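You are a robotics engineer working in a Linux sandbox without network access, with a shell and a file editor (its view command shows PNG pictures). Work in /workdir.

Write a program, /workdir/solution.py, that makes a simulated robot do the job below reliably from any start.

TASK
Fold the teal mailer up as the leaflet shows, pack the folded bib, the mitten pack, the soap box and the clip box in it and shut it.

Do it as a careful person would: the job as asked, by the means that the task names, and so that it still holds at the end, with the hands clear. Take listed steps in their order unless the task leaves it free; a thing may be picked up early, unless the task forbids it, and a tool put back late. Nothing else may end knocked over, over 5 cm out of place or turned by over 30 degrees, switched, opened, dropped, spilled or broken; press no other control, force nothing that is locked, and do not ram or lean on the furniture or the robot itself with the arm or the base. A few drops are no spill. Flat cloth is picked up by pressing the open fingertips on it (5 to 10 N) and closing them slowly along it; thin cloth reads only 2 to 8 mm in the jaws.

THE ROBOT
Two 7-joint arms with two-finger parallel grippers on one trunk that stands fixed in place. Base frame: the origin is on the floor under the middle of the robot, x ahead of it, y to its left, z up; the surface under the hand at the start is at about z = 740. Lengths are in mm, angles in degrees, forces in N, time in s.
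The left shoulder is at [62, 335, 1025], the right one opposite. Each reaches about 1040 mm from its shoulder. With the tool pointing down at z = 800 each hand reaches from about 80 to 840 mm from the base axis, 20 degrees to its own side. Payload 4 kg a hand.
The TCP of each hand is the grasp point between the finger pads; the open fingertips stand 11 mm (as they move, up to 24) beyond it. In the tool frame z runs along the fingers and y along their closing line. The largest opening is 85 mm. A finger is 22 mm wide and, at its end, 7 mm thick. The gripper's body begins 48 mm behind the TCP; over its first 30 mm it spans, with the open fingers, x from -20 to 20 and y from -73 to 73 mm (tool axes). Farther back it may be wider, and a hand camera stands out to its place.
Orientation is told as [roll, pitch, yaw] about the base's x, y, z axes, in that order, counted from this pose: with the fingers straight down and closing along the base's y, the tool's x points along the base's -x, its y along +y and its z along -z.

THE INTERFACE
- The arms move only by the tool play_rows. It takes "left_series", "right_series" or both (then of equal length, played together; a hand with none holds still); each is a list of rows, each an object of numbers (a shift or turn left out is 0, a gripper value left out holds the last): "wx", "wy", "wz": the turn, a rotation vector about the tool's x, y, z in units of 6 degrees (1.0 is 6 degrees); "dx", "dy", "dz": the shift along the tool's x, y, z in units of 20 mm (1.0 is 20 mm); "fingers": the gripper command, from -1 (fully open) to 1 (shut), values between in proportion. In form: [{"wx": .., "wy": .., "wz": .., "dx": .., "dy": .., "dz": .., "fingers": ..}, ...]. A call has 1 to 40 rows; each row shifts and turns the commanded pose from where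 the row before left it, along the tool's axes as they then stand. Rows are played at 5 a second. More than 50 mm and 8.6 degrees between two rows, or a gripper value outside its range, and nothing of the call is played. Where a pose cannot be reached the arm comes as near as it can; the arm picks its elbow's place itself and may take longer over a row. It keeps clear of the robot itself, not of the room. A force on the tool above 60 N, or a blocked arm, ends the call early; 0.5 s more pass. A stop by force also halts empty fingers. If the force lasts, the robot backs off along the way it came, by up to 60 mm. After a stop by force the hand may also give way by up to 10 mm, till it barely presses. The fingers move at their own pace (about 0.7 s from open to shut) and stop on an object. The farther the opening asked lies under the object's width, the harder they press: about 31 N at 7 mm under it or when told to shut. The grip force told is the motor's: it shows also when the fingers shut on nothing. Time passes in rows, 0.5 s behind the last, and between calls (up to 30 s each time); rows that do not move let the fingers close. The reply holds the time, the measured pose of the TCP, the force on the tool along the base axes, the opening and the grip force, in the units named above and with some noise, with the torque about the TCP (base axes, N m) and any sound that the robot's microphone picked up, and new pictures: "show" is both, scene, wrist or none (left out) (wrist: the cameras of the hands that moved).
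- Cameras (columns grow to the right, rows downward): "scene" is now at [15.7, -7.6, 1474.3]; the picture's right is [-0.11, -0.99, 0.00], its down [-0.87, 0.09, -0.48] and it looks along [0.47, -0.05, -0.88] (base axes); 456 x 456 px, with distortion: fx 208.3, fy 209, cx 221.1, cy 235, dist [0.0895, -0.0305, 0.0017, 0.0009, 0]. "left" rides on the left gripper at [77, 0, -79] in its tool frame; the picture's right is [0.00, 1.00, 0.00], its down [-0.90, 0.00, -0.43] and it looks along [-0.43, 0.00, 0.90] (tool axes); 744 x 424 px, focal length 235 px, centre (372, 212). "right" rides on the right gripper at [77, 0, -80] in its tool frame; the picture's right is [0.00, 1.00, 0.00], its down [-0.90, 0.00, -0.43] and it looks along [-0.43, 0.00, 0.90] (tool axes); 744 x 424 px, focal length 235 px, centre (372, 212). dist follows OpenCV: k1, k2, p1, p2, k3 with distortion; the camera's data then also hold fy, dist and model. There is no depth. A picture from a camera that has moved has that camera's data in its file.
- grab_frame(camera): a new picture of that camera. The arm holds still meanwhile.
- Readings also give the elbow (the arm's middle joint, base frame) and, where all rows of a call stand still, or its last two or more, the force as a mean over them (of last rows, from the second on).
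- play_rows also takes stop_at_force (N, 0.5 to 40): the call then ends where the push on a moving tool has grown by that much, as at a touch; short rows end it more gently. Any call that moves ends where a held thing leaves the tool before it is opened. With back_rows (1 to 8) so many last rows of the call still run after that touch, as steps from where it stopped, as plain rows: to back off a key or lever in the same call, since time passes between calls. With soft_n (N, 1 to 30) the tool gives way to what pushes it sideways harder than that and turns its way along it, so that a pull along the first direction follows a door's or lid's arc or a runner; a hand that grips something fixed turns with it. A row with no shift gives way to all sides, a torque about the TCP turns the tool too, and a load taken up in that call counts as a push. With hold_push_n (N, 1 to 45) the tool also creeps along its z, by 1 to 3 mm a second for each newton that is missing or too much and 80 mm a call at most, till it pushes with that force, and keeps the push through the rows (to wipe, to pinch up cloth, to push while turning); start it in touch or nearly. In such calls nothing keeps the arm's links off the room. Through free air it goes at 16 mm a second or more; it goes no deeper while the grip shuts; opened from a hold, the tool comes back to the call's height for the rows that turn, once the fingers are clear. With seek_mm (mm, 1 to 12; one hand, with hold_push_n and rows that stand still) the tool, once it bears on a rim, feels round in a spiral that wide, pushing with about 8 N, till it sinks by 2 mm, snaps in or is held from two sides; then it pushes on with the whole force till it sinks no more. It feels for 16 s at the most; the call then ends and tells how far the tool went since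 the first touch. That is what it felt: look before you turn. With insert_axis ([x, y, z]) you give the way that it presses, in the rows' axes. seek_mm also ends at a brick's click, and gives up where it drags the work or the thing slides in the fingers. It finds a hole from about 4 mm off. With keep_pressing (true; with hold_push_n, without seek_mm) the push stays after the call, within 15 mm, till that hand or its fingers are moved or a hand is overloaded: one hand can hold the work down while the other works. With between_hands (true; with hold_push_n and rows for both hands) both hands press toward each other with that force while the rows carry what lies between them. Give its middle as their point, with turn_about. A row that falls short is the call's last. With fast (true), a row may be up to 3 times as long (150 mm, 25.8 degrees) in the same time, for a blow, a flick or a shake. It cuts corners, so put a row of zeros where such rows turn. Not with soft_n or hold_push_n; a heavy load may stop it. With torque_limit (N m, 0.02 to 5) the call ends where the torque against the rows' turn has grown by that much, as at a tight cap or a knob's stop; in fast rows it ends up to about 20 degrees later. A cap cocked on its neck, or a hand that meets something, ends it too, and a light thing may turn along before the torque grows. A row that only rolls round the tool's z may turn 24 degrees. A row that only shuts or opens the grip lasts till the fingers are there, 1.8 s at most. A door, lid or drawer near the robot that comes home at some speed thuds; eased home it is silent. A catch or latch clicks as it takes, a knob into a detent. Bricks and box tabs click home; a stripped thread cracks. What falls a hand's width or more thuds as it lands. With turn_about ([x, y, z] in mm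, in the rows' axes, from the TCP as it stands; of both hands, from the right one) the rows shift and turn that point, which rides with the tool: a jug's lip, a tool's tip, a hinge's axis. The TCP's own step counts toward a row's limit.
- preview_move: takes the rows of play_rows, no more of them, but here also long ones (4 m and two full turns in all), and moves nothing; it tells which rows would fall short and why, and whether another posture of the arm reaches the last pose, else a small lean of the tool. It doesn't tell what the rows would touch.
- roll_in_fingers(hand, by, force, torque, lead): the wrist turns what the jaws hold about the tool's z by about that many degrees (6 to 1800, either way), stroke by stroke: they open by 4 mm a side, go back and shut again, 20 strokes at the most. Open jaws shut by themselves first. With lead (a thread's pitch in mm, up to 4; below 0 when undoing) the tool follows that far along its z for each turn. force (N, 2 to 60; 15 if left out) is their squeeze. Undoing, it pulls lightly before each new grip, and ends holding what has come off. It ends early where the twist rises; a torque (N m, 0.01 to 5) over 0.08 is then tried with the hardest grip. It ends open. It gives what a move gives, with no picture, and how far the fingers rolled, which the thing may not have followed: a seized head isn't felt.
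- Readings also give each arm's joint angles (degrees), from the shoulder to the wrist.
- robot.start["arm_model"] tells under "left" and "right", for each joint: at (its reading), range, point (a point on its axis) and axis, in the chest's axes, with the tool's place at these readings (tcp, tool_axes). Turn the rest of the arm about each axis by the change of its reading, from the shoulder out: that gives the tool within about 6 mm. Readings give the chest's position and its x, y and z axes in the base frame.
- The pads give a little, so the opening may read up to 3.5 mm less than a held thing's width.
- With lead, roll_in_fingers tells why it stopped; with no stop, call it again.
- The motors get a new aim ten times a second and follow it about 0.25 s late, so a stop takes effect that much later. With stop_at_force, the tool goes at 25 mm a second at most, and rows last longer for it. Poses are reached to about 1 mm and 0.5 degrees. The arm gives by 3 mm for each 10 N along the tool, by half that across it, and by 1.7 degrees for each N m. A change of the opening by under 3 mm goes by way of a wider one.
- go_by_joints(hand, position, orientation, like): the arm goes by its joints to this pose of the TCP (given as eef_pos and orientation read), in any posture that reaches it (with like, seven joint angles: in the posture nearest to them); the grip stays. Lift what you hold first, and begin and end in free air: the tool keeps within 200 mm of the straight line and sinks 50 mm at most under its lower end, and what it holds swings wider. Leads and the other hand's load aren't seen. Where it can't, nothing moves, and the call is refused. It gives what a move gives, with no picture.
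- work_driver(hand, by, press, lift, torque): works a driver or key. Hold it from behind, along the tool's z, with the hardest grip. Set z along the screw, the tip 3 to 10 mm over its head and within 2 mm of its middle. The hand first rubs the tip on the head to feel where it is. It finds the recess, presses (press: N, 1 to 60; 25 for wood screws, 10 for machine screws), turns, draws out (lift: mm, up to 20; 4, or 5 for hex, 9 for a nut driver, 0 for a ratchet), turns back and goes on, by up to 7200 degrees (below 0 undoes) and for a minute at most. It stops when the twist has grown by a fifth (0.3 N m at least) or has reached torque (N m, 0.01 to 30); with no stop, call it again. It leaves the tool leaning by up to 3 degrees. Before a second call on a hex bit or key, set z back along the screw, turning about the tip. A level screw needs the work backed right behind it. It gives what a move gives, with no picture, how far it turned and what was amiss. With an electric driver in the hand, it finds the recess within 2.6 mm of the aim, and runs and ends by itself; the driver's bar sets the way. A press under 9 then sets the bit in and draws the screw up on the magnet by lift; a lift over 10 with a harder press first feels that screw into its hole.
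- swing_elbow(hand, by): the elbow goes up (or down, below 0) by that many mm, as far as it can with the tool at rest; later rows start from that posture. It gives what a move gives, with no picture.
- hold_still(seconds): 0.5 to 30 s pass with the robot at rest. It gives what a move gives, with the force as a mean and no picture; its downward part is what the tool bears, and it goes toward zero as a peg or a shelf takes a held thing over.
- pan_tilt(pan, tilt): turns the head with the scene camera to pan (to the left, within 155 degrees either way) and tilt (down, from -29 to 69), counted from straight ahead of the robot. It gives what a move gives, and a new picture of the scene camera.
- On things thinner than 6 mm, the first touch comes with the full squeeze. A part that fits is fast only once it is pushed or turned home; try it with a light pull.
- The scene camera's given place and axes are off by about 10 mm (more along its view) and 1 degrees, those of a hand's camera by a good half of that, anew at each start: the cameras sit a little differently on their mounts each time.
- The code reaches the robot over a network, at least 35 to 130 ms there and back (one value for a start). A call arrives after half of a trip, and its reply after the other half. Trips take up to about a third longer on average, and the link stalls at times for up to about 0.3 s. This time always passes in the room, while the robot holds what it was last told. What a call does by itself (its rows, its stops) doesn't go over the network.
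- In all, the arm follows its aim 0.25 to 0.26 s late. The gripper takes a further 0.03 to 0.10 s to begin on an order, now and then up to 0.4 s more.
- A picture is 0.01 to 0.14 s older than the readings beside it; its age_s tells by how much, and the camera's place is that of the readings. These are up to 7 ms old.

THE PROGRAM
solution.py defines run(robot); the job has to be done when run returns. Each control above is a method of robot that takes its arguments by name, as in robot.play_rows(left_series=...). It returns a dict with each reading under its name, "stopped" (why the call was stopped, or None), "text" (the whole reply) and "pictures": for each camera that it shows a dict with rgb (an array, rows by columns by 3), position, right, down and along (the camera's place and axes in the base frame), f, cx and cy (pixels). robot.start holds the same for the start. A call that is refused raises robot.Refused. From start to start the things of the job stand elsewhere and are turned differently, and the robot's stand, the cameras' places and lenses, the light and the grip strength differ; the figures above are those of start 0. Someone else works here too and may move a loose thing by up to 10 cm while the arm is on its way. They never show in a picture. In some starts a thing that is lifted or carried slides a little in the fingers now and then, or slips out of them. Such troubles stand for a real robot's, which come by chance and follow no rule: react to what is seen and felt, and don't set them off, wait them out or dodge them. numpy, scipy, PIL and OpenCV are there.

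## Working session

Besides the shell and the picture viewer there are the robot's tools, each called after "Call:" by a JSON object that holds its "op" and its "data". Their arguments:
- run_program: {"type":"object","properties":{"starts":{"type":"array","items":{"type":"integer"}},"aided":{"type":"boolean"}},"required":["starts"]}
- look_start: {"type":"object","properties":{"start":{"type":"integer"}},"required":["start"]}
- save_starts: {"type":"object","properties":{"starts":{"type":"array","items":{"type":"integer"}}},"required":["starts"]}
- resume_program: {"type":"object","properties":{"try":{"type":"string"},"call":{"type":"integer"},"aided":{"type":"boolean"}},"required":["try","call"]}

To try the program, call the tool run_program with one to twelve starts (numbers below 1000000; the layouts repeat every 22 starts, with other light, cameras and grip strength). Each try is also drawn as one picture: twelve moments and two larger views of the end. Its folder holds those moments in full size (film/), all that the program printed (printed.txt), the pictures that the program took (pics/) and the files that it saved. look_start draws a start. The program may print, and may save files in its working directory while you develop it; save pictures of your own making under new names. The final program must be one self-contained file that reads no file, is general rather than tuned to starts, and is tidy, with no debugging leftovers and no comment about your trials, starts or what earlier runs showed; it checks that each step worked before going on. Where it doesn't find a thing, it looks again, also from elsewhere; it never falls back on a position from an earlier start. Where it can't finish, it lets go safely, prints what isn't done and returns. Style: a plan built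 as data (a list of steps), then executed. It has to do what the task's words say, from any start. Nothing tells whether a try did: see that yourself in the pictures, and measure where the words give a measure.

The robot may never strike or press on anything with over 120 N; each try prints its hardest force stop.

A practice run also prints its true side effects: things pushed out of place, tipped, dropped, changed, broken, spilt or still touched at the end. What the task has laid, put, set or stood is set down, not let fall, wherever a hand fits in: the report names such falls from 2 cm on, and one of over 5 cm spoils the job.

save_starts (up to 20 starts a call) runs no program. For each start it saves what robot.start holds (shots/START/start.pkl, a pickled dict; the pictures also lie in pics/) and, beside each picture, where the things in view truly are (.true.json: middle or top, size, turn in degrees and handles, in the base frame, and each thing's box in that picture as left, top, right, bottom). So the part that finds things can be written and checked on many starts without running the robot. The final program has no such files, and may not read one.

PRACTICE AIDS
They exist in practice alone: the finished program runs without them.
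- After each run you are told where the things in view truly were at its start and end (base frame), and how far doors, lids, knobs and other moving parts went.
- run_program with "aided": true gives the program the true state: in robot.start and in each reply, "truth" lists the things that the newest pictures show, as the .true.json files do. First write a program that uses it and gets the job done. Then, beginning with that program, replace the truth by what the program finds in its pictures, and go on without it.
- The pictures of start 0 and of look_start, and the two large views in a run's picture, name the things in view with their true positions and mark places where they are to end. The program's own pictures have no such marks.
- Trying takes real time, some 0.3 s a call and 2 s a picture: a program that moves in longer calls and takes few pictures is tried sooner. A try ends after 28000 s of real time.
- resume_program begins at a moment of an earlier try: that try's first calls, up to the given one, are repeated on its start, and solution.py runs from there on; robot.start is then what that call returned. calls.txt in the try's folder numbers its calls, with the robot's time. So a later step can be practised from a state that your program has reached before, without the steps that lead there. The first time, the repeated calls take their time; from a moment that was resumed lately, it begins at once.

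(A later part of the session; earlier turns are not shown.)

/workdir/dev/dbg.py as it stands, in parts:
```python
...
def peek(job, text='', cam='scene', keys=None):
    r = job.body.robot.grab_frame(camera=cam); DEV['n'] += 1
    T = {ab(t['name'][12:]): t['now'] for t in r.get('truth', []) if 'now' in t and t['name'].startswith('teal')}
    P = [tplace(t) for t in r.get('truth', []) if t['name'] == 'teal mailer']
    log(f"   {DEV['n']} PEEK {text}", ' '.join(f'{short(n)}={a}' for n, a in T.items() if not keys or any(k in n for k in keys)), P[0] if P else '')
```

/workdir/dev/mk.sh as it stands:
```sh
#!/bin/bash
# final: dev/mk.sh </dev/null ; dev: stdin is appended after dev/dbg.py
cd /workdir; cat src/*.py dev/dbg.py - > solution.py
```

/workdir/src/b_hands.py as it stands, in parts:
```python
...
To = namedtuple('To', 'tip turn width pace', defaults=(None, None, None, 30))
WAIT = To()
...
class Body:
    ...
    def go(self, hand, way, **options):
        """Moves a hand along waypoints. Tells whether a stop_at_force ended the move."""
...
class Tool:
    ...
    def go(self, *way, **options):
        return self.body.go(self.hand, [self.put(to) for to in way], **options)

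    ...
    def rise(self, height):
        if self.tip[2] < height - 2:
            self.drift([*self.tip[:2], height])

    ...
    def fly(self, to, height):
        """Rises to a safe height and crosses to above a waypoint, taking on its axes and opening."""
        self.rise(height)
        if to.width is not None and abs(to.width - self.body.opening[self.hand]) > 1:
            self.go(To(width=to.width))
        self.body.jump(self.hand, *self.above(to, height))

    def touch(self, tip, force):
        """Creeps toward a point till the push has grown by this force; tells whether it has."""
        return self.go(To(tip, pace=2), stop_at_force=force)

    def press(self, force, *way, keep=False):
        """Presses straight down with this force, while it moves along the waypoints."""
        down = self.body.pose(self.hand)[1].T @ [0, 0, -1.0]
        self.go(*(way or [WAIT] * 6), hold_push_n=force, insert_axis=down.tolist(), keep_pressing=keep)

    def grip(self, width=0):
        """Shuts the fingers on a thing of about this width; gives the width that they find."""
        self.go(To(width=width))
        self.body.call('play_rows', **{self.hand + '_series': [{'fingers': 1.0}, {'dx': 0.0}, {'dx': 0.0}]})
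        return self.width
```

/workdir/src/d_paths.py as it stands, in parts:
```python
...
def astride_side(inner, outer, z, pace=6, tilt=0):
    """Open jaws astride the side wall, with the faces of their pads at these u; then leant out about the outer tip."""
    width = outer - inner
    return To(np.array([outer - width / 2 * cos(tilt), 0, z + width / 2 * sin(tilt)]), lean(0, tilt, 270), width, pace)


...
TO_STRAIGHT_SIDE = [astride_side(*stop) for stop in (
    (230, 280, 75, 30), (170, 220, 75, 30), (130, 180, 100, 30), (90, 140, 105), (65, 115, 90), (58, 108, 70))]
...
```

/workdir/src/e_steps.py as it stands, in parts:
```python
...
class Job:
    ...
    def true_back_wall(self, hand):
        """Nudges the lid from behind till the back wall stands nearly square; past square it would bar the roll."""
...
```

```bash
cd /workdir; cat runs/073_start25/log.txt | cut -c1-230 | sed -n '1,135p'
```

```text
STEP 9 fold the right back ear in call 167 real 0s
168 734s play r tip[171.3  37.3 289.4] F[ 0.2 -0.9 -0.2] w0.1 j7 164 oF[0.3 0.  0.9] 
169 738s go_b r tip[144.9  35.8 277. ] F[ 0.1 -0.2  0.4] w0.1 j7 121 oF[-0.5 -0.1  0.4] 
170 740s play r tip[181.8  94.1 103. ] F[0.  0.3 0. ] w0.1 j7 128 oF[-0.2  0.7  0.3] 
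171 749s play r tip[80.8 34.  49.4] F[ 0.6 -0.7 -0.3] w0.1 j7 148 oF[0.6 0.2 0.7] 
172 751s play r tip[62.  51.1 44.3] F[ 0.5 -0.2  0.7] w0.1 j7 147 oF[ 1.8 -0.1  1.3] 
174 771s play r tip[137.3   8.3 133.3] F[ 0.5 -0.8  0.8] w0.1 j7 150 oF[-0.6  0.4  0.6] 
175 772s play r tip[137.1   6.6 278.9] F[-0.  -0.1 -0.5] w0.1 j7 146 oF[-0.2 -0.2  1.6] 
176 774s play r tip[138.1   7.  278. ] F[1.2 0.6 0.1] w85.0 j7 145 oF[-0.7 -0.1  0.5] 
177 777s go_b r tip[170.1  37.4 289.5] F[ 0.5  0.4 -0.1] w85.0 j7 163 oF[-0.   0.1  1.3] 
   178 FIT True sup 0.98/514 [277.8 507.6   0.1] err[ 0.8 -0.4  0.1] t1 Fr=90/88 Ba=71/72 RBE=91 LFE=93/92 LBE=95/94 (3.0s)
STEP 10 fold the right front ear in call 177 real 53s
179 782s play r tip[174.2  37.1 289.6] F[ 0.1  0.5 -0.1] w0.1 j7 164 oF[-0.2 -0.8  0.4] 
180 786s go_b r tip[133.9 -90.3 275.4] F[-0.2  0.5  0.3] w0.1 j7 119 oF[ 0.6  0.8 -0.1] 
181 787s play r tip[133.3 -91.8 129.5] F[-0.1 -0.4  0.8] w0.1 j7 113 oF[0.2 0.2 1.5] 
182 796s play r tip[ 67.9 -30.4  38.8] F[0.8 0.3 0.1] w0.1 j7 134 oF[ 0.4 -0.2  1.1] 
184 816s play r tip[136.8 -23.9 130.6] F[ 0.2 -0.4 -0.2] w0.1 j7 118 oF[-0.1  0.2  0.2] 
185 817s play r tip[135.6 -24.5 275.5] F[-0.1  0.1 -0.7] w0.1 j7 122 oF[-1.1 -0.   1.4] 
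186 819s play r tip[136.6 -25.1 275.8] F[-0.9  0.  -0.7] w85.0 j7 122 oF[0.2 0.7 1.4] 
187 822s go_b r tip[170.2  37.  289.5] F[-0.8 -0.2  0.9] w85.0 j7 163 oF[-0.4  0.3  0.6] 
   188 FIT True sup 0.98/558 [277.9 507.3   0.1] err[-0.1 -0.7  0.1] t1 Fr=90/88 Ba=71/72 RFE=94/91 RBE=91 LFE=93/92 LBE=96/94 (3.2s)
STEP 11 raise the right side wall call 187 real 102s
189 828s play r tip[169.6  37.2 288.9] F[-0.1 -0.4 -0.2] w0.0 j7 164 oF[-0.9 -0.1  0.5] 
190 831s go_b r tip[264.6 -40.  275. ] F[ 0.2  0.6 -0.1] w0.0 j7 125 oF[0.1 0.6 0.7] 
191 834s play l tip[ 70.5 -49.   90.1] F[-0.2 -0.3  0.3] w2.8 j7 -151 oF[ 0.2 -0.5 -0.6] 
192 839s play r tip[210.2 -37.7  37.4] F[ 0.9  0.6 -0.7] w0.0 j7 138 oF[ 0.6 -0.9  0.9] 
193 842s play l tip[ 70.9 -59.   38.3] F[-0.   1.1  1.1] w3.2 j7 -154 oF[ 1.1 -0.6  0.3] 
194 849s play r tip[248.9 -28.  152.1] F[ 0.2 -1.1 -0.2] w0.0 j7 131 oF[ 0.2  0.  -0.2] 
195 851s play r tip[246.7 -28.  275.8] F[-0.3 -1.1 -0.3] w0.0 j7 124 oF[ 0.6 -0.5  1.1] 
196 852s play r tip[247.4 -27.7 274.7] F[ 0.1 -0.6  0.6] w85.2 j7 124 oF[-1.  -0.3  1.5] 
197 856s go_b r tip[170.   37.2 289.5] F[-0.2  0.4 -0.6] w85.2 j7 163 oF[-0.3 -0.1  0.9] 
   198 FIT True sup 0.97/495 [276.3 508.2   0.2] err[-0.7  0.2  0.2] t1 Fr=90/88 Ba=72/73 RFE=93/91 RBE=91 RO=43 LFE=93/92 LBE=96/94 (3.5s)
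STEP 12 pass the front wall to the right hand call 197 real 143s
199 861s play r tip[170.7  36.7 289.9] F[0.1 0.4 0.9] w34.0 j7 164 oF[0.7 0.4 1.3] 
200 875s go_b r tip[ 75.4 -59.7 276.5] F[ 0.1 -0.9  0. ] w34.0 j7 -93 oF[0.4 0.1 0.7] 
201 878s play r tip[ 75.  -60.4  38.7] F[ 0.   0.3 -0.2] w34.0 j7 -107 oF[-0.3  0.7  1.6] 
202 879s play r tip[ 74.4 -60.5  37.9] F[ 0.2 -0.4 -0.4] w3.2 j7 -107 oF[-0.5 -0.   0.4] 
203 880s play r tip[ 74.4 -60.7  38. ] F[0.1 0.2 0.5] w2.7 j7 -107 oF[0.1 0.6 1. ] 
204 881s play r tip[ 74.4 -60.7  38. ] F[ 0.3 -0.2  0.4] w2.7 j7 -107 oF[0.7 0.8 1.2] 
205 883s play l tip[ 68.6 -60.5  37.7] F[-1.  -0.3  0.2] w36.0 j7 -154 oF[0.2 0.5 1.3] 
206 884s play l tip[ 69.1 -60.5 130.1] F[ 0.2  0.  -0.4] w36.0 j7 -152 oF[-0.5  0.3  1.4] 
207 886s play l tip[ 95.2 -78.  275. ] F[0.9 0.3 0.2] w36.0 j7 -150 oF[-0.2  0.2 -0.2] 
208 887s play l tip[ 95.1 -78.2 275.3] F[ 0.  -0.1  0.2] w84.5 j7 -150 oF[-0.8  0.5  1.3] 
209 902s go_b l tip[182.8  23.  289.8] F[-0.3  0.2  0.2] w84.5 j7 130 oF[-0.7 -0.1  1.3] 
   210 FIT True sup 0.96/566 [277.9 508.4   0.2] err[ 0.9 -0.6  0.2] t1 Fr=91/88 Ba=72/73 RFE=93/91 RBE=91/90 RO=47/42 LFE=95/92 LBE=94 (3.0s)
STEP 13 raise the left side wall call 209 real 192s
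211 907s play l tip[184.3  23.1 289.8] F[-0.1  0.6 -0.1] w0.0 j7 131 oF[-0.5 -0.1  1.1] 
212 912s go_b l tip[264.3 -40.  276.6] F[-0.3  0.5 -0.4] w0.0 j7 96 oF[-0.2 -0.9  1.7] 
213 914s play r tip[ 73.  -34.5  84.8] F[-0.2 -0.2  1.7] w2.7 j7 -99 oF[-0.4  0.3 -0.6] 
214 919s play l tip[211.  -37.9  36.9] F[ 0.8 -0.3  0. ] w0.0 j7 120 oF[ 0.7 -0.1  2. ] 
215 922s play r tip[ 72.7 -60.1  37.8] F[1.7 1.  2.8] w3.0 j7 -107 oF[ 0.4 -0.6  0. ] 
216 929s play l tip[251.3 -28.8 150.1] F[ 0.3  0.  -0.2] w0.0 j7 99 oF[-0.3  0.8  1. ] 
217 931s play l tip[252.1 -28.9 276.5] F[ 0.7  0.7 -0.2] w0.0 j7 85 oF[-0.5 -0.4  0.9] 
218 932s play l tip[252.1 -28.9 275.7] F[0.9 1.  0. ] w85.2 j7 86 oF[ 0.   0.1 -0.1] 
219 936s go_b l tip[184.1  22.1 290.4] F[ 0.2 -0.5  1.3] w85.2 j7 130 oF[-0.3  0.   0.7] 
   220 FIT True sup 0.96/497 [277.9 509.2  -0. ] err[ 0.9  0.2 -0. ] t1 Fr=90/88 Ba=74/75 RFE=93/91 RBE=91/89 RO=46/41 LFE=95/92 LBE=94 LO=43 (5.5s)
STEP 14 roll the left side wall in call 219 real 238s
221 944s play l tip[183.7  20.6 289.4] F[-0.4  0.   0.6] w0.1 j7 131 oF[-0.3  0.1  0.5] 
222 948s go_b l tip[200.2 163.3 278.7] F[ 0.7  0.1 -0.3] w0.1 j7 64 oF[0.1 0.6 0.5] 
223 954s play l tip[228.5 114.1 237.4] F[ 0.8 -0.6  0.3] w0.1 j7 72 oF[-0.5  0.2  1.1] 
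224 955s play l tip[228.6 113.7 279.3] F[-0.3  1.1  0. ] w0.1 j7 69 oF[-0.2 -0.6 -0.2] 
225 957s play l tip[228.2 113.5 280. ] F[-0.4  0.1  0.5] w85.3 j7 69 oF[ 0.  -0.1  0.2] 
226 961s go_b l tip[184.4  21.1 289.7] F[-0.1  0.6  0.7] w85.3 j7 130 oF[-0.1 -0.2  1. ] 
   227 FIT True sup 0.97/510 [277.7 509.4   0.1] err[0.7 0.4 0.1] t1 Fr=90/88 Ba=92/92 RFE=93/91 RBE=93/89 RO=44/41 LFE=95/92 LBE=96 LO=43 (3.8s)
228 966s play r tip[ 73.  -60.9  35.3] F[-0.3 -0.7  6.3] w2.7 j7 -107 oF[ 0.8  0.1 -0.7] 
229 967s play l tip[184.   21.8 290.1] F[ 0.8  0.5 -0.3] w50.3 j7 132 oF[ 0.3 -0.8  3.6] 
230 970s go_b l tip[255.4  -0.6 288.7] F[ 0.1 -0.4  0.1] w50.3 j7 129 oF[-0.8 -0.8  5.1] 
231 979s play l tip[86.2  3.1 30.9] F[ 2.8 -0.9 13.3] w39.9 j7 120 oF[ 2.6 -0.1  3.4] 
232 980s play l tip[90.   2.3 19. ] F[-1.  -0.4  0. ] w29.1 j7 120 oF[-0.5  1.5  1.4] stopped in row 3 (left hand): the held thing left the tool; the commanded pose is now the measured one
233 982s play l tip[91.   0.5 17.3] F[-0.4  0.4  1.6] w28.8 j7 120 oF[-0.1  0.   0. ] 
234 985s play l tip[100.6   0.2  12.7] F[-1.  -0.  -3.4] w10.3 j7 120 oF[-0.3 -0.6  2.9] 
235 986s play l tip[101.    0.1  12.5] F[ 0.4  1.2 -3.5] w9.0 j7 120 oF[-0.5 -0.5  2.6] 
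236 987s play l tip[101.    0.2  12.5] F[-1.   1.3 -4.1] w9.0 j7 120 oF[-1.3 -0.7  2.2] 
237 990s play l tip[100.2   0.5  10.1] F[ 1.2  0.7 -1.9] w9.0 j7 120 oF[ 0.3 -0.7  1.4] 
238 994s play l tip[99.9 -0.  85.8] F[ 0.  -0.3 -0.7] w0.1 j7 121 oF[0.6 0.5 1.4] 
239 994s play l tip[99.5 -0.  74.8] F[-0.5  0.4  0.8] w0.1 j7 121 oF[ 0.4 -0.   1.2] 
240 998s play l tip[94.4 -0.4 66.4] F[-2.  -5.2 18. ] w0.1 j7 121 oF[-0.1  0.6 -1.1] 
241 998s play l tip[100.8   0.1  76.1] F[-0.1  0.6  0.7] w0.1 j7 121 oF[-0.8  0.2  1.4] 
242 1001s play l tip[94.4  0.4 65.7] F[-2.5 -2.7 17.3] w0.1 j7 121 oF[-1.   1.2 -1.2] 
243 1002s play l tip[99.9  0.1 75. ] F[-0.1 -1.3  0.4] w0.1 j7 121 oF[-0.3 -0.3 -0.2] 
244 1005s play l tip[95.3  0.5 65.3] F[-0.5 -2.6 18.7] w0.1 j7 121 oF[-0.1  0.8 -0.6] 
245 1006s play l tip[ 94.7  -1.1 130.4] F[-0.6 -0.1 -0.4] w0.1 j7 123 oF[ 0.4 -0.8  1. ] 
246 1008s play l tip[136.5 -37.7 289.5] F[-0.   0.4 -0.3] w0.1 j7 124 oF[0.3 0.5 1.5] 
247 1010s play l tip[137.3 -37.2 290.6] F[ 0.3 -0.3  0.7] w85.2 j7 123 oF[-0.3  0.2  1.6] 
248 1012s go_b l tip[184.4  21.4 290.3] F[ 0.  -0.1  0.2] w85.2 j7 130 oF[-0.1  0.5  1.2] 
   249 FIT True sup 0.90/363 [278.6 511.5   0.3] err[0.6 1.5 0.3] t0 Fr=89/89 Ba=85/84 RFE=93/91 RBE=92/89 RO=37/41 LFE=94/90 LBE=97 LO=49 LT=40 LI=69 (3.0s)
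250 1017s play l tip[185.6  19.4 289.3] F[0.5 0.4 0.1] w0.0 j7 131 oF[-0.1 -0.6  1.4] 
251 1022s go_b l tip[200.4 122.2 287.7] F[-0.1 -0.2  0.6] w0.0 j7 63 oF[0.3 1.3 0.4] 
252 1027s play l tip[229.4 115.  238. ] F[-0.7  0.1 -0.4] w0.0 j7 68 oF[-0.9 -0.2  0.3] 
253 1028s play l tip[229.6 114.7 287.1] F[-0.2  0.2 -0.8] w0.0 j7 65 oF[-0.7 -0.2  1.3] 
254 1030s play l tip[228.7 114.4 286.5] F[-0.1  0.6 -0.4] w84.8 j7 65 oF[-0.7  0.2  1. ] 
255 1034s go_b l tip[185.7  20.5 290. ] F[ 0.9  0.4 -0.5] w84.8 j7 130 oF[ 0.1 -0.1  0.6] 
   256 FIT True sup 0.93/369 [277.8 511.4   0.4] err[-0.2  1.4  0.4] t0 Fr=89/89 Ba=92/91 RFE=93/91 RBE=90/89 RO=35/41 LFE=96/90 LBE=97 LO=50 LT=41 LI=68 (3.6s)
257 1039s play r tip[ 73.6 -62.5  35.2] F[-0.4 -0.9  5.9] w2.8 j7 -108 oF[ 0.5 -0.3  0.3] 
258 1042s go_b l tip[137.   -0.3 288.8] F[-0.2 -0.1 -0.2] w84.8 j7 129 oF[-0.3 -1.3  5.4] 
259 1051s play l tip[85.8  0.4 19.2] F[-0.4 -0.   1.1] w35.7 j7 123 oF[ 1.9 -0.8  6.6] 
260 1052s play l tip[90.5  0.  14.6] F[-1.6 -0.5 -0.1] w28.8 j7 123 oF[ 0.9 -0.8  7.2] 
261 1055s play l tip[98.3  0.4 11.5] F[ 0.7  0.2 -4.1] w10.7 j7 123 oF[1.6 0.1 8.1] 
262 1056s play l tip[99.3  0.5 11.5] F[ 0.4 -0.6 -4.8] w9.1 j7 123 oF[ 1.  -1.   8.1] 
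263 1058s play l tip[99.2  0.5 11.6] F[ 2.8  0.1 -5. ] w9.1 j7 123 oF[ 2.6 -0.8  7.2] 
264 1060s play l tip[98.7  0.2  9.9] F[ 2.7  0.5 -2.3] w9.1 j7 123 oF[2.9 0.6 6.1] 
265 1064s play l tip[98.7  0.8 85. ] F[0.1 0.4 0.9] w0.0 j7 124 oF[-0.4  0.3  5.9] 
266 1065s play l tip[99.2  0.  74.4] F[ 0.5  0.  -0.3] w0.0 j7 124 oF[-0.6  0.3  6.8] 
267 1068s play l tip[95.7  0.4 65.2] F[ 4.  -5.3 19.6] w0.0 j7 124 oF[0.2 0.9 5.3] 
268 1069s play l tip[98.6  0.2 74.5] F[ 0.1 -0.3  0.1] w0.0 j7 124 oF[-0.7 -0.7  7.7] 
269 1072s play l tip[96.9 -0.  65. ] F[ 4.2 -4.9 19.4] w0.0 j7 124 oF[-1.   0.3  5.2] 
270 1073s play l tip[99.2  0.  74.3] F[-0.1 -0.   0.6] w0.0 j7 124 oF[-0.9  0.   5.9] 
271 1076s play l tip[97.2  0.8 64.9] F[ 3.8 -4.3 19.5] w0.0 j7 123 oF[-0.7  1.6  5.6] 
272 1077s play l tip[ 95.6   0.3 129.4] F[-1.6 -0.  -1. ] w0.0 j7 125 oF[-1.1  0.8  6.5] 
273 1079s play l tip[136.7 -36.9 288.1] F[ 0.5  0.  -0.4] w0.0 j7 125 oF[-1.6  0.5  6.9] 
274 1081s play l tip[136.5 -35.7 289.8] F[-0.2  1.  -0.3] w85.2 j7 125 oF[-0.8  0.4  5.5] 
275 1082s go_b l tip[184.6  20.7 289.9] F[-0.6  0.8 -0.1] w85.2 j7 130 oF[-0.1 -0.5  7. ] 
   276 FIT True sup 0.89/371 [277.7 513.6   0.4] err[-0.3  1.6  0.4] t0 Fr=89/89 Ba=87/86 RFE=93/91 RBE=90/89 RO=35/41 LFE=96/92 LBE=98 LO=50 LT=42 LI=70 (2.9s)
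277 1088s play r tip[ 73.4 -63.7  35. ] F[-1.1  1.3  4. ] w2.8 j7 -108 oF[ 0.6 -0.4  0. ] 
278 1090s go_b l tip[136.3   0.2 289.4] F[-0.3 -1.1 -0.6] w85.2 j7 130 oF[-0.4  0.1  4. ] 
279 1099s play l tip[87.3 -0.7 18.4] F[-1.1  0.2  0.3] w36.5 j7 123 oF[ 0.4 -0.6  5.4] 
280 1101s play l tip[91.3 -0.3 14.6] F[-0.8  0.4 -0.5] w28.9 j7 123 oF[ 1.1 -0.8  5.3] 
281 1104s play l tip[100.    0.3  11.5] F[-0.3  0.5 -4.4] w10.7 j7 123 oF[ 0.4 -1.2  6.1] 
282 1105s play l tip[100.1   0.6  10.7] F[ 1.8  0.5 -4.6] w9.1 j7 123 oF[ 0.7 -0.7  6.2] 
283 1106s play l tip[99.9  0.4 10.7] F[ 1.7  0.3 -3.4] w9.1 j7 123 oF[ 0.9 -1.2  6.3] 
284 1108s play l tip[99.3  0.4  8.3] F[ 1.2 -0.4 -2. ] w9.1 j7 124 oF[ 1.8 -0.2  4.6] 
285 1112s play l tip[99.3  1.5 83.7] F[-0.2  0.3  0.7] w0.1 j7 124 oF[-0.4  0.2  4.6] 
286 1113s play l tip[99.9  0.2 71.9] F[ 0.1  0.  -0.2] w0.1 j7 124 oF[-0.5 -0.4  4.5] 
287 1116s play l tip[97.7  0.4 65.1] F[ 3.  -4.6 21.8] w0.1 j7 124 oF[-1.   0.6  4.1] 
288 1117s play l tip[100.3   0.8  73.2] F[0.4 0.5 0.1] w0.1 j7 124 oF[-2.2 -0.5  4.7] 
289 1120s play l tip[98.5  0.7 64.9] F[ 5.2 -2.7 20.3] w0.1 j7 124 oF[-0.8  0.6  3.7] 
290 1121s play l tip[100.2  -0.4  73. ] F[0.1 0.5 0.9] w0.1 j7 124 oF[-0.9  0.   5.6] 
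291 1124s play l tip[98.2 -0.  65. ] F[ 3.5 -4.3 20.6] w0.1 j7 124 oF[-0.8  0.4  3.5] 
292 1126s play l tip[ 97.   -0.9 128.3] F[ 0.8  0.2 -0.1] w0.1 j7 125 oF[-2.3  0.5  5.8] 
293 1128s play l tip[137.8 -39.4 287.4] F[ 0.6 -1.   0.5] w0.1 j7 125 oF[-1.4  1.   4.7] 
294 1130s play l tip[138.5 -36.9 286.7] F[-0.3 -0.2  0.5] w85.3 j7 125 oF[-1.7  1.1  4.4] 
295 1131s go_b l tip[186.   19.9 290. ] F[ 1.  -0.6 -0.6] w85.3 j7 130 oF[-0.6 -0.6  5.2] 
   296 FIT True sup 0.90/364 [276.9 512.5   0.5] err[-0.1  1.5  0.5] t0 Fr=89/89 Ba=87/86 RFE=93/91 RBE=89/89 RO=35/41 LFE=98/92 LBE=98 LO=50 LT=42 LI=69 (3.0s)
297 1136s play r tip[ 73.9 -63.6  34.9] F[-1.4 -0.3  4.7] w2.8 j7 -108 oF[-1.3 -0.  -0.2] 
298 1139s go_b l tip[136.1  -0.1 288.6] F[ 0.  -0.1 -0.6] w85.3 j7 129 oF[-1.4  0.7  4.5] 
```

```bash
cd /workdir; awk '/^STEP 14/,/^STEP 15/' runs/071_start66/log.txt | cut -c1-200; awk '/^STEP 16/,/^STEP 17/' runs/071_start68/log.txt | cut -c1-200
```

```text
STEP 14 roll the left side wall in call 209 real 1019s
211 809s play l tip[168.7  35.4 288.5] F[ 0.3  0.4 -0.1] w0.0 j7 149 oF[-0.1  0.6  7.8] 
212 813s go_b l tip[200.2 160.4 280.3] F[-0.1 -0.4  0. ] w0.0 j7 87 oF[-0.1  0.5  7.8] 
213 819s play l tip[228.8 115.5 234.9] F[-0.6 -0.2 -0.3] w0.0 j7 94 oF[0.7 0.5 8. ] 
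214 820s play l tip[227.4 115.1 281.1] F[-0.  -0.1 -0.4] w0.0 j7 91 oF[0.9 0.1 8.5] 
215 822s play l tip[226.9 114.7 279.7] F[-0.5  0.1 -0.7] w84.6 j7 91 oF[0.1 0.8 8.3] 
216 826s go_b l tip[169.9  37.2 289.8] F[ 0.6 -0.9  0.5] w84.6 j7 148 oF[-0.6  0.8  8.7] 
   217 FIT True sup 0.90/513 [  1.1 513.1  -1.5] err[ 0.1  0.1 -0.5] t0 Fr=90/89 Ba=90/89 RFE=92/91 RBE=92/88 RO=42/41 LFE=94/92 LBE=88 LO=43 (3.7s)
218 831s play r tip[ 73.7 -61.   38.9] F[0.5 0.7 6.6] w2.6 j7 -144 oF[ 0.7  0.2 -0.4] 
219 832s play l tip[169.9  36.2 288.9] F[-0.2  0.1  0.7] w49.6 j7 148 oF[0.5 0.8 5.6] 
220 834s go_b l tip[254.7  -0.1 288.8] F[ 0.2 -0.5  0.4] w49.6 j7 157 oF[1.3 0.1 5.6] 
221 843s play l tip[88.4 -1.  19.8] F[-1.6  0.6  0.1] w37.0 j7 129 oF[ 0.4 -0.8  6.2] 
222 844s play l tip[92.  -1.5 14.6] F[-1.3  0.1  1.5] w28.7 j7 130 oF[0.3 0.3 5.5] 
223 848s play l tip[100.4  -0.   12.8] F[ 0.2 -0.4 -1. ] w10.5 j7 130 oF[0.  0.  6.5] 
224 849s play l tip[100.6   0.1  13.2] F[ 3.1  0.2 -1.9] w9.3 j7 130 oF[ 1.6 -0.8  5.5] 
225 850s play l tip[100.5   0.1  13.2] F[ 3.1 -0.6 -2.3] w9.3 j7 130 oF[ 1.8 -0.7  5.9] 
226 852s play l tip[100.1   0.5  12.5] F[ 3.  -1.5  5.5] w9.3 j7 130 oF[0.8 1.  6.2] 
227 857s play l tip[101.9   0.9  86.7] F[ 0.6  0.2 -0.1] w0.1 j7 133 oF[ 0.7 -0.6  7.3] 
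228 858s play l tip[98.8  0.5 72.6] F[-0.1  0.   0.7] w0.1 j7 132 oF[0.3 0.2 6.4] 
229 861s play l tip[97.  -1.  65.1] F[ 1.4 -0.3  3.2] w0.1 j7 131 oF[ 0.7 -0.1  0.2] heard: click, click | stopped in row 12 (left hand): the force on the tool changed by as much as was asked; the com
230 862s play l tip[ 97.3   0.3 129.8] F[ 0.3 -0.  -1.4] w0.1 j7 134 oF[-0.4 -0.2  0.3] 
231 864s play l tip[ 97.2   2.5 288.2] F[ 0.6 -0.6  0.4] w0.1 j7 140 oF[ 0.3 -0.3  1.1] 
232 866s play l tip[ 98.4   2.  287.2] F[ 0.4 -0.5  1.1] w85.1 j7 139 oF[-0.2 -0.4 -0.5] 
233 867s go_b l tip[170.4  37.3 290.4] F[ 0.3 -0.1 -0.5] w85.1 j7 148 oF[ 0.1 -0.9  0.3] 
STEP 15 pass the front wall to the left hand call 233 real 1100s
STEP 16 roll the right side wall in call 219 real 1075s
221 845s play l tip[ 74.6 -61.6  37.9] F[ 0.9 -0.5  4.1] w2.9 j7 -135 oF[ 0.  -0.1  0. ] 
222 846s play r tip[169.1  36.8 290. ] F[0.1 0.5 0.2] w50.7 j7 140 oF[-0.6 -2.2  4.8] 
223 848s go_b r tip[255.3   0.1 289.9] F[-0.4  0.8  0.9] w50.7 j7 148 oF[ 0.9 -1.2  4.8] 
224 856s play r tip[88.2 -2.  18.8] F[-1.1 -0.3  1.2] w35.2 j7 123 oF[-0.1  0.7  4.8] 
225 857s play r tip[91.9 -2.  14.8] F[-1.5 -1.1  1.4] w29.8 j7 123 oF[0.3 0.2 4.7] 
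226 861s play r tip[99.6 -2.5 11.9] F[-4.5 -0.1 -0.4] w13.7 j7 124 oF[-3.4  1.2  4. ] 
227 862s play r tip[101.2  -1.8  11.8] F[-1.  -0.3  0.3] w9.2 j7 124 oF[-2.6  0.9  4.1] 
228 863s play r tip[101.2  -1.9  11.8] F[ 0.3 -0.9 -0.5] w9.2 j7 124 oF[-0.9  0.3  5.1] 
229 866s play r tip[101.1  -1.7  11.7] F[-0.1 -0.5  4.2] w9.2 j7 124 oF[-2.3  0.7  4.6] 
230 870s play r tip[98.9 -0.6 83. ] F[ 0.3 -0.6 -1.2] w0.0 j7 126 oF[-0.6  0.3  4.5] 
231 871s play r tip[100.   -1.3  71.4] F[ 0.6  0.6 -0.5] w0.0 j7 126 oF[-0.8  0.7  4.4] 
232 874s play r tip[98.7 -1.4 65.1] F[ 2.6 -6.1 22.5] w0.0 j7 126 oF[-0.8  1.1  4.2] heard: click, click
233 874s play r tip[98.8 -0.7 75.4] F[-0.3  0.1  0.3] w0.0 j7 126 oF[-1.3  0.2  3.8] 
234 877s play r tip[99.7 -0.8 65. ] F[ 4.3 -8.6 24.5] w0.0 j7 126 oF[-1.7  1.9  3.5] 
235 878s play r tip[99.2 -0.  74.8] F[-0.3 -0.8 -1.1] w0.0 j7 126 oF[-1.2 -0.5  4.8] 
236 881s play r tip[99.4 -0.2 65.2] F[ 3.1 -5.4 23.1] w0.0 j7 125 oF[-1.7  0.9  3.9] 
237 882s play r tip[100.2  -1.2 131.3] F[0.4 0.4 0.8] w0.0 j7 128 oF[-1.5 -0.6  4.4] 
238 884s play r tip[100.4  -1.3 290.8] F[ 0.1 -0.6 -0.1] w0.0 j7 133 oF[-1.4  0.7  4.5] 
239 886s play r tip[102.2  -3.  290.3] F[-1.1  0.4  1.3] w85.2 j7 132 oF[-1.5 -0.2  4.5] 
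240 887s go_b r tip[169.9  36.6 290.1] F[0.8 0.8 0.6] w85.2 j7 141 oF[-0.7  0.5  4.1] 
   241 FIT True sup 0.69/322 [-59.4 517.6  -1.2] err[ 0.6  0.6 -0.2] t0 Li=2/1 RFE=94/90 RBE=91 RO=52 RT=43 RI=73 (1.9s)
242 891s play l tip[ 75.2 -61.8  37.8] F[-1.1  0.8  4. ] w2.9 j7 -135 oF[-0.4 -0.4  0.1] 
243 893s go_b r tip[136.2  -0.3 289.1] F[-0.3 -0.4  0.4] w85.2 j7 151 oF[ 1.3 -0.2  5.8] 
244 902s play r tip[88.1 -1.  19.4] F[0.1 0.5 0.8] w36.6 j7 129 oF[ 0.9 -0.1  6.8] 
245 903s play r tip[92.4 -1.4 15.3] F[-1.1 -0.   0.4] w28.6 j7 129 oF[-0.4  0.   6.1] 
246 906s play r tip[100.   -0.8  13.5] F[-2.  -1.1 -0.8] w10.1 j7 130 oF[-0.2  0.9  6.2] 
247 907s play r tip[99.8 -1.  13.4] F[-3.3 -1.2  0.5] w9.8 j7 130 oF[-0.9 -0.3  6. ] 
248 908s play r tip[99.9 -1.  13.4] F[-3.7 -0.2  0.9] w9.8 j7 130 oF[-0.6 -0.3  6.3] 
249 911s play r tip[99.8 -0.6 13.1] F[-0.4 -4.4  6.4] w9.8 j7 131 oF[-1.2  0.3  6.5] 
250 915s play r tip[100.2   0.6  84.2] F[-0.3  0.3  0. ] w0.0 j7 132 oF[-1.   0.2  6.8] 
251 916s play r tip[99.7  0.6 72.9] F[-0.2  0.1  0.3] w0.0 j7 132 oF[-0.1 -0.2  5.8] 
252 919s play r tip[100.1  -0.2  65.8] F[ 0.7 -0.4  2.1] w0.0 j7 131 oF[-0.4  0.7  0.9] stopped in row 12 (right hand): the force on the tool changed by as much as was asked; the commanded pose now li
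253 920s play r tip[101.7  -0.6 128.9] F[-0.5 -0.8  0.1] w0.0 j7 133 oF[-0.7  0.   0.1] 
254 922s play r tip[101.7  -0.5 285.4] F[-0.2  0.7  0.2] w0.0 j7 136 oF[ 0.5 -0.3  0. ] 
255 924s play r tip[100.8  -1.6 287.1] F[ 0.7 -0.4  0. ] w84.8 j7 136 oF[-0.9  0.7  1.1] 
256 925s go_b r tip[169.7  37.3 290.5] F[ 0.6  0.3 -0.6] w84.8 j7 141 oF[ 0.5 -0.5  0.4] 
STEP 17 let go of the front wall call 256 real 1183s
```

```bash
cd /workdir; ls runs/073_start25 runs/073_start25/pics runs/073_start25/film | head -80; cat dev/pics.py | head -40
```

```text
runs/073_start25:
calls.txt
film
film.png
in.pkl
log.txt
pics
printed.txt
s09.pkl
s10.pkl
s11.pkl
s12.pkl
s13.pkl
s14.pkl
solution.py
v178.pkl
v188.pkl
v198.pkl
v210.pkl
v220.pkl
v227.pkl
v249.pkl
v256.pkl
v276.pkl
v296.pkl
v316.pkl

runs/073_start25/film:
00_718s.png
01_767s.png
02_811s.png
03_856s.png
04_903s.png
05_954s.png
06_954s.png
07_1005s.png
08_1060s.png
09_1116s.png
10_1178s.png
11_1184s.png

runs/073_start25/pics:
212_right.json
212_right.png
223_right.json
223_right.png
234_right.json
234_right.png
247_left.json
247_left.png
257_left.json
257_left.png
265_left.json
265_left.png
288_left.json
288_left.png
295_left.json
295_left.png
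316_left.json
316_left.png
337_left.json
337_left.png
358_left.json
358_left.png
exec(open('/workdir/dev/replay.py').read())
class PicBody:
    origin=np.array([0,0,740.])
    def __init__(s,f):
        s.hand='left' if 'left' in f else 'right'; s.p=json.load(open(f.replace('.png','.json'))); s.p['rgb']=np.array(Image.open(f).convert('RGB'))
    def call(s,*a,**k): return {'pictures':{s.hand:s.p}}
    def width(s,h): return 85
    def pose(s,h):
        if h!=s.hand: return np.array([0,-2000,2000.]),np.eye(3)
        C=np.column_stack([s.p[k] for k in ('right','down','along')]); L=np.array([[0,1,0],[-.903,0,-.43],[-.43,0,.903]]).T
        R=TABLE_AXES.T@C@L.T
        return (np.array(s.p['position'])-s.origin)@TABLE_AXES-R@[77,0,-90],R
def picviews(run,lenses):
    fs=[f for f in sorted(glob.glob(f'/workdir/runs/{run}/pics/*.png')) if not f.split('/')[-1].startswith('000')]
    return {int(f.split('/')[-1][:3]):View(PicBody(f),'left' if 'left' in f else 'right',lenses) for f in fs}
def blankjob():
    job=Job.__new__(Job); job.card=Card(); job.angles={}; job.locked=set(); job.lenses={h:np.zeros(7) for h in HANDS}; job.goods={}; return job
```

```bash
cd /workdir/runs/073_start25; python -c "
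from PIL import Image
ims=[Image.open(f).convert('RGB') for f in ('pics/265_left.png','pics/288_left.png')]
f=[Image.open(x).convert('RGB') for x in ('film/07_1005s.png','film/08_1060s.png')]
print(f[0].size)
W=Image.new('RGB',(1488,424+456))
W.paste(ims[0],(0,0));W.paste(ims[1],(744,0))
for i,x in enumerate(f):
    s=x.size[0]/456; W.paste(x.crop((int(60*s),int(150*s),int(260*s),int(300*s))).resize((608,456)),(744*i,424))
W.save('/tmp/a.png')"
```

```text
(640, 400)
```

View /tmp/a.png

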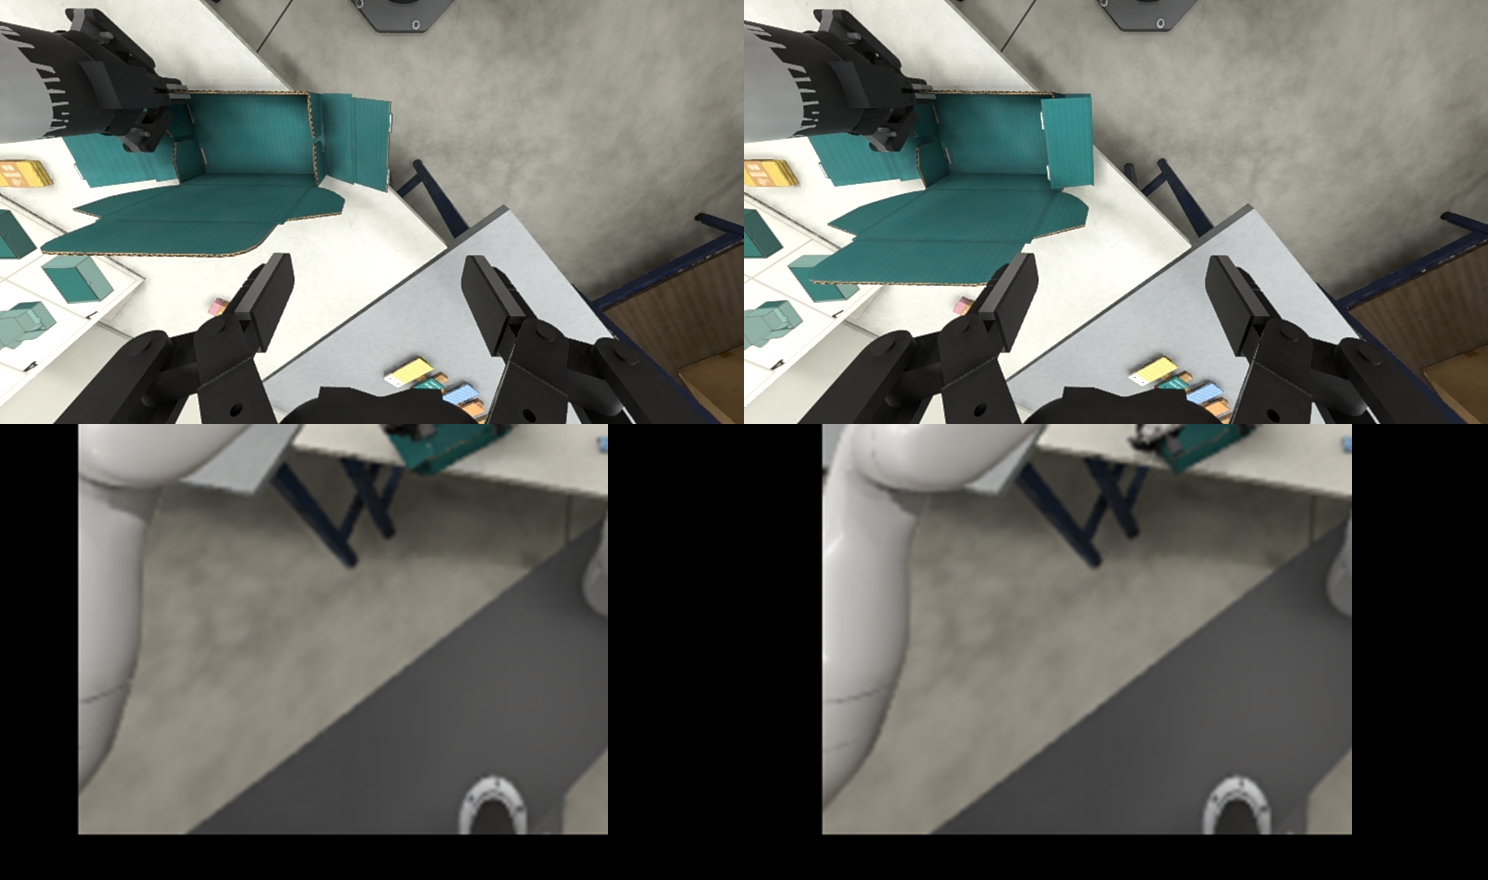

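```bash
cd /workdir; cat dev/exp2.py; cat > /tmp/x1.py <<'P'
K=['left outer','left top','left inner','back']
def pk(job,t):
    peek(job,t,'right',K)
def x1(job):
    hand='left'
    job.true_back_wall(hand)
    job.tool('right').press(5)
    tool=job.tool(hand); entry=TO_STRAIGHT_SIDE
    tool.fly(entry[0], job.headroom)
    tool.go(*entry, astride_side(58, 108, 50), *map(roll_down, (40, 50, 60, 70)), WAIT, WAIT); pk(job,'rolled')
    lift=14
    tool.go(astride_side(79, 107, 9, 3), WAIT, WAIT, WAIT); pk(job,'down')
    tool.go(astride_side(83, 106, 10, 3), WAIT, astride_side(95, 105, lift, 3), WAIT, WAIT)
    tool.grip(); pk(job,'gripped')
    tool.go(To([100, 0, lift - 9], pace=2), WAIT, WAIT); pk(job,'drawn')
    tool.go(To([100, 0, lift - 3], pace=3)); pk(job,'back')
    tool.go(To(width=30), WAIT, WAIT); pk(job,'open')
    tool.go(To([100, 0, 85]), To(width=0), WAIT, WAIT); pk(job,'up')
    tool.go(To([100, 0, 74]))
    tool.touch([100, 0, 33], 25); pk(job,'pressed')
    tool.rise(130); pk(job,'end')
P
python dev/exp2.py /tmp/x1.py 073_start25:14:x1
```

```text
"""python dev/exp2.py FILE RUN:STEP:FUNC ... : one solution that picks its experiment by the start's time"""
import sys,glob,base64,zlib,re,subprocess
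code=open(sys.argv[1]).read(); table={}
for a in sys.argv[2:]:
    run,step,fn=a.split(':'); d=sorted(glob.glob(f'/workdir/runs/{run}*'))[0]; L=open(d+'/log.txt').read()
    call=int(re.search(rf'^STEP {step} .* call (\d+)',L,re.M)[1])
    t=float(re.search(rf'^{call} (\d+)s',L,re.M)[1]) if re.search(rf'^{call} (\d+)s',L,re.M) else float(re.findall(r'^\d+ (\d+)s',L[:L.index(f'STEP {step} ')],re.M)[-1])
    table[t]=(int(step),fn,base64.b64encode(zlib.compress(open(f'{d}/s{int(step):02d}.pkl','rb').read())))
    print(d,call,t)
code+=f'''
def run(robot):
    import base64,zlib
    table={table!r}
    step,fn,state=table[min(table,key=lambda t:abs(t-robot.start['time_s']))]
    open('in.pkl','wb').write(zlib.decompress(base64.b64decode(state)))
    dev_run(robot,None,'in.pkl',PLAN[:step]+[('test',globals()[fn])] if fn else PLAN[:])
'''
subprocess.run('/workdir/dev/mk.sh',input=code.encode(),cwd='/workdir')
import runpy; runpy.run_path('/workdir/solution.py')
/workdir/runs/073_start25 219 936.0
```

Call:
{"op": "resume_program", "data": {"try": "073_start25", "call": 219, "aided": true}}

```text
start 25: the program ran to its end; ended at 999 s after 32 calls; force stops 0; side effects: gift mailer front is still touched; picture: runs/074_start25/film.png
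truly, at the start (base frame, mm): teal mailer middle [507.0, -370.0, 741.0], turned -140.0 degrees; folded bib middle [701.0, -105.0, 748.0], turned -30.0 degrees; teal mailer inside top [510.0, -373.0, 743.0], turned -140.0 degrees; mitten pack middle [888.0, -422.0, 748.0], turned 55.0 degrees; clip box middle [278.0, -568.0, 748.0], turned 51.0 degrees; teal mailer right lid wing middle [535.0, -585.0, 741.0], turned to 0.0 degrees (shut 90.0, open 0.0); teal mailer right back ear middle [467.0, -521.0, 741.0], turned to 0.0 degrees (shut 90.0, open 0.0); teal mailer right outer wall middle [403.0, -456.0, 741.0], turned to -0.0 degrees (shut 90.0, open 0.0); teal mailer lid middle [624.0, -511.0, 741.0], turned to -0.0 degrees (shut 90.0, open 0.0); teal mailer right wall top middle [376.0, -478.0, 741.0], turned to 0.0 degrees (shut 90.0, open 0.0); teal mailer back wall middle [566.0, -441.0, 741.0], turned to -0.0 degrees (shut 90.0, open 0.0); teal mailer right inner wall middle [350.0, -500.0, 741.0], turned to 0.0 degrees (shut 90.0, open 0.0); teal mailer tuck flap middle [679.0, -577.0, 741.0], turned to -0.0 degrees (shut 90.0, open 0.0); teal mailer left front ear middle [547.0, -219.0, 741.0], turned to -0.0 degrees (shut 90.0, open 0.0); teal mailer right front ear middle [352.0, -381.0, 741.0], turned to -0.0 degrees (shut 90.0, open 0.0); mailer leaflet middle [716.0, -790.0, 873.0], turned -136.0 degrees
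truly, at the end (base frame, mm): teal mailer middle [511.0, -277.0, 742.0], turned -90.0 degrees; folded bib middle [572.0, -689.0, 748.0], turned -90.0 degrees; teal mailer inside top [515.0, -277.0, 743.0], turned -90.0 degrees; mitten pack middle [888.0, -422.0, 748.0], turned 55.0 degrees; clip box middle [278.0, -568.0, 748.0], turned 51.0 degrees; teal mailer right front ear middle [476.0, -376.0, 773.0], turned to 91.6 degrees (shut 90.0, open 0.0); teal mailer front wall middle [449.0, -277.0, 773.0], turned to 88.3 degrees (shut 90.0, open 0.0); teal mailer left lid wing middle [584.0, -162.0, 864.0], turned to 0.5 degrees (shut 90.0, open 0.0); teal mailer left inner wall middle [511.0, -162.0, 811.0], turned to 66.2 degrees (shut 90.0, open 0.0); teal mailer right outer wall middle [510.0, -405.0, 762.0], turned to 40.8 degrees (shut 90.0, open 0.0); teal mailer right wall top middle [510.0, -431.0, 785.0], turned to 1.1 degrees (shut 90.0, open 0.0); teal mailer right back ear middle [547.0, -378.0, 774.0], turned to 89.3 degrees (shut 90.0, open 0.0); teal mailer left wall top middle [511.0, -135.0, 795.0], turned to 36.4 degrees (shut 90.0, open 0.0); teal mailer right inner wall middle [510.0, -456.0, 809.0], turned to 1.2 degrees (shut 90.0, open 0.0); teal mailer lid middle [583.0, -278.0, 863.0], turned to 0.3 degrees (shut 90.0, open 0.0); teal mailer left front ear middle [477.0, -177.0, 773.0], turned to 89.5 degrees (shut 90.0, open 0.0)
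truly, parts that move: teal mailer right lid wing turns from 90 (shut) to 0 (open) degrees: 0 at the start, 0 to 0.3 on the way, 0.2 at the end; teal mailer right back ear turns from 90 (shut) to 0 (open) degrees: 0 at the start, -29.9 to 150.7 on the way, 89.3 at the end; teal mailer right outer wall turns from 90 (shut) to 0 (open) degrees: -0 at the start, -0 to 41.9 on the way, 40.8 at the end; teal mailer lid turns from 90 (shut) to 0 (open) degrees: -0 at the start, -0 to 0.4 on the way, 0.3 at the end; teal mailer right wall top turns from 90 (shut) to 0 (open) degrees: 0 at the start, 0 to 7.9 on the way, 1.1 at the end; teal mailer back wall turns from 90 (shut) to 0 (open) degrees: -0 at the start, -0 to 92.1 on the way, 92.1 at the end; teal mailer right inner wall turns from 90 (shut) to 0 (open) degrees: 0 at the start, 0 to 7 on the way, 1.2 at the end; teal mailer tuck flap turns from 90 (shut) to 0 (open) degrees: -0 at the start, -0 to -0 on the way, -0 at the end
done 92s
```

```bash
cd /workdir; cat runs/074_start25/log.txt | cut -c1-200; ls runs/074_start25/pics; cd runs/074_start25; python -c "
from PIL import Image
import glob
fs=sorted(glob.glob('pics/*right.png'))[-9:]
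W=Image.new('RGB',(1500,1000))
for i,f in enumerate(fs): W.paste(Image.open(f).convert('RGB').crop((250,100,550,300)).resize((500,333)),(500*(i%3),333*(i//3)))
W.save('/tmp/a.png')"
```

```text
STEP 14 test call 219 real 0s
220 942s play l tip[183.6  21.5 289.9] F[-0.4 -0.1  0.2] w0.2 j7 132 oF[ 0.3 -0.3  1.3] 
221 946s go_b l tip[199.9 163.2 279. ] F[-0.2  0.6 -0.3] w0.2 j7 64 oF[-0.1 -0.2  1.3] 
222 953s play l tip[229.3 115.  237.2] F[-0.2  0.4 -0.9] w0.2 j7 72 oF[-0.1 -0.2  1.3] 
223 954s play l tip[229.2 114.7 279.4] F[-0.5  0.3  0.3] w0.2 j7 70 oF[-0.6 -0.5  1.1] 
224 956s play l tip[227.7 114.9 279.7] F[ 1.  -0.6  0.3] w84.8 j7 69 oF[-0.3 -0.2  0.6] 
225 960s go_b l tip[184.2  21.6 289.8] F[ 0.3  1.3 -0.4] w84.8 j7 131 oF[-0.3 -0.2  0.6] 
   226 FIT True sup 0.96/515 [277.6 509.5  -0. ] err[ 0.6 -0.5 -0. ] t1 Fr=90/88 Ba=92/92 RFE=93/92 RBE=93/89 RO=44/41 LFE=95/92 LBE=96 LO=43 (2.5s)
227 964s play r tip[ 73.8 -60.8  35.6] F[-0.9 -1.1  5.7] w3.0 j7 -106 oF[0.  0.5 0.6] 
228 965s play l tip[184.2  21.3 290. ] F[-0.1 -0.1  0.6] w49.7 j7 131 oF[ 1.2 -1.1  6. ] 
229 967s go_b l tip[255.2   0.1 289.6] F[0.4 0.4 0.1] w49.7 j7 129 oF[-0.6 -0.9  4.6] 
230 976s play l tip[87.2 -1.4 20.4] F[ 0.2  0.3 -0.2] w37.6 j7 120 oF[-0.8 -0.4  1.1] stopped in row 40 (left hand): the held thing left the tool; the commanded pose is now the measured one
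231 978s play l tip[91.7 -0.6 16.9] F[-0.5  0.   1.2] w28.9 j7 120 oF[-0.2  0.7  0.1] 
   232 PEEK rolled LI=91.9 LO=88.8 LT=66.6 LBE=89.3 RBE=89.4 [277. 510.   0.]
233 980s play l tip[92.3  0.  10.8] F[-0.9  0.6  1. ] w28.1 j7 120 oF[-0.2 -0.2  0.1] 
   234 PEEK down LI=95.7 LO=88.9 LT=66.1 LBE=89.3 RBE=89.4 [277. 510.   0.]
235 982s play l tip[100.7  -0.4  13.2] F[ 0.1  0.7 -3.5] w10.7 j7 120 oF[ 0.7 -0.8  2.2] 
236 983s play l tip[100.6   0.   12.9] F[ 1.2  0.1 -4.5] w9.1 j7 120 oF[2.  0.2 2.7] 
237 984s play l tip[100.6   0.1  13.1] F[ 0.7 -0.6 -3.6] w9.1 j7 120 oF[ 1.3 -0.1  2.6] 
   238 PEEK gripped LI=113.2 LO=90.1 LT=66.8 LBE=89.7 RBE=89.4 [277. 510.   0.]
239 986s play l tip[99.3  0.6 10.2] F[ 4.3 -0.8  4.7] w9.1 j7 120 oF[2.4 0.8 0.3] 
   240 PEEK drawn LI=112.9 LO=90.1 LT=67.1 LBE=89.7 RBE=89.4 [278. 511.   0.]
241 987s play l tip[100.5   0.   11.1] F[ 2.1 -0.  -1.4] w9.1 j7 120 oF[ 1.6 -0.7  1.1] 
   242 PEEK back LI=112.9 LO=90.1 LT=67.1 LBE=89.7 RBE=89.4 [277. 510.   0.]
243 989s play l tip[99.8 -1.  12.5] F[-0.2  0.9 -0.2] w30.1 j7 120 oF[-1.6  0.2  0.7] 
   244 PEEK open LO=89.3 LI=106.9 LT=60.5 LBE=89.4 RBE=89.4 [277. 510.   0.]
245 992s play l tip[99.7 -1.  87.1] F[ 0.2  0.1 -0.3] w0.2 j7 121 oF[ 0.9 -0.1  1. ] 
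   246 PEEK up LI=66.2 LT=36.4 LBE=87.8 LO=51.3 [277. 510.   0.]
247 993s play l tip[100.2  -0.1  74.3] F[-0.1 -0.9  0.7] w0.2 j7 121 oF[0.2 0.4 1. ] 
248 997s play l tip[92.7  1.2 66.2] F[-0.1 -0.7  1.8] w0.2 j7 121 oF[ 0.6 -1.4 -0.2] stopped in row 16 (left hand): the force on the tool changed by as much as was asked; the commanded pose now lies o
   249 PEEK pressed LI=77.3 LT=41.1 LBE=100.3 LO=55.8 [277. 510.   0.]
250 998s play l tip[ 93.1  -0.2 128.5] F[-1.1 -0.2  0.1] w0.2 j7 122 oF[0.6 0.  0.3] 
   251 PEEK end LI=66.2 RBE=89.3 LT=36.4 [277. 511.   0.]
265_left.json
265_left.png
271_right.json
271_right.png
273_right.json
273_right.png
277_right.json
277_right.png
279_right.json
279_right.png
281_right.json
281_right.png
283_right.json
283_right.png
285_right.json
285_right.png
288_right.json
288_right.png
290_right.json
290_right.png
```

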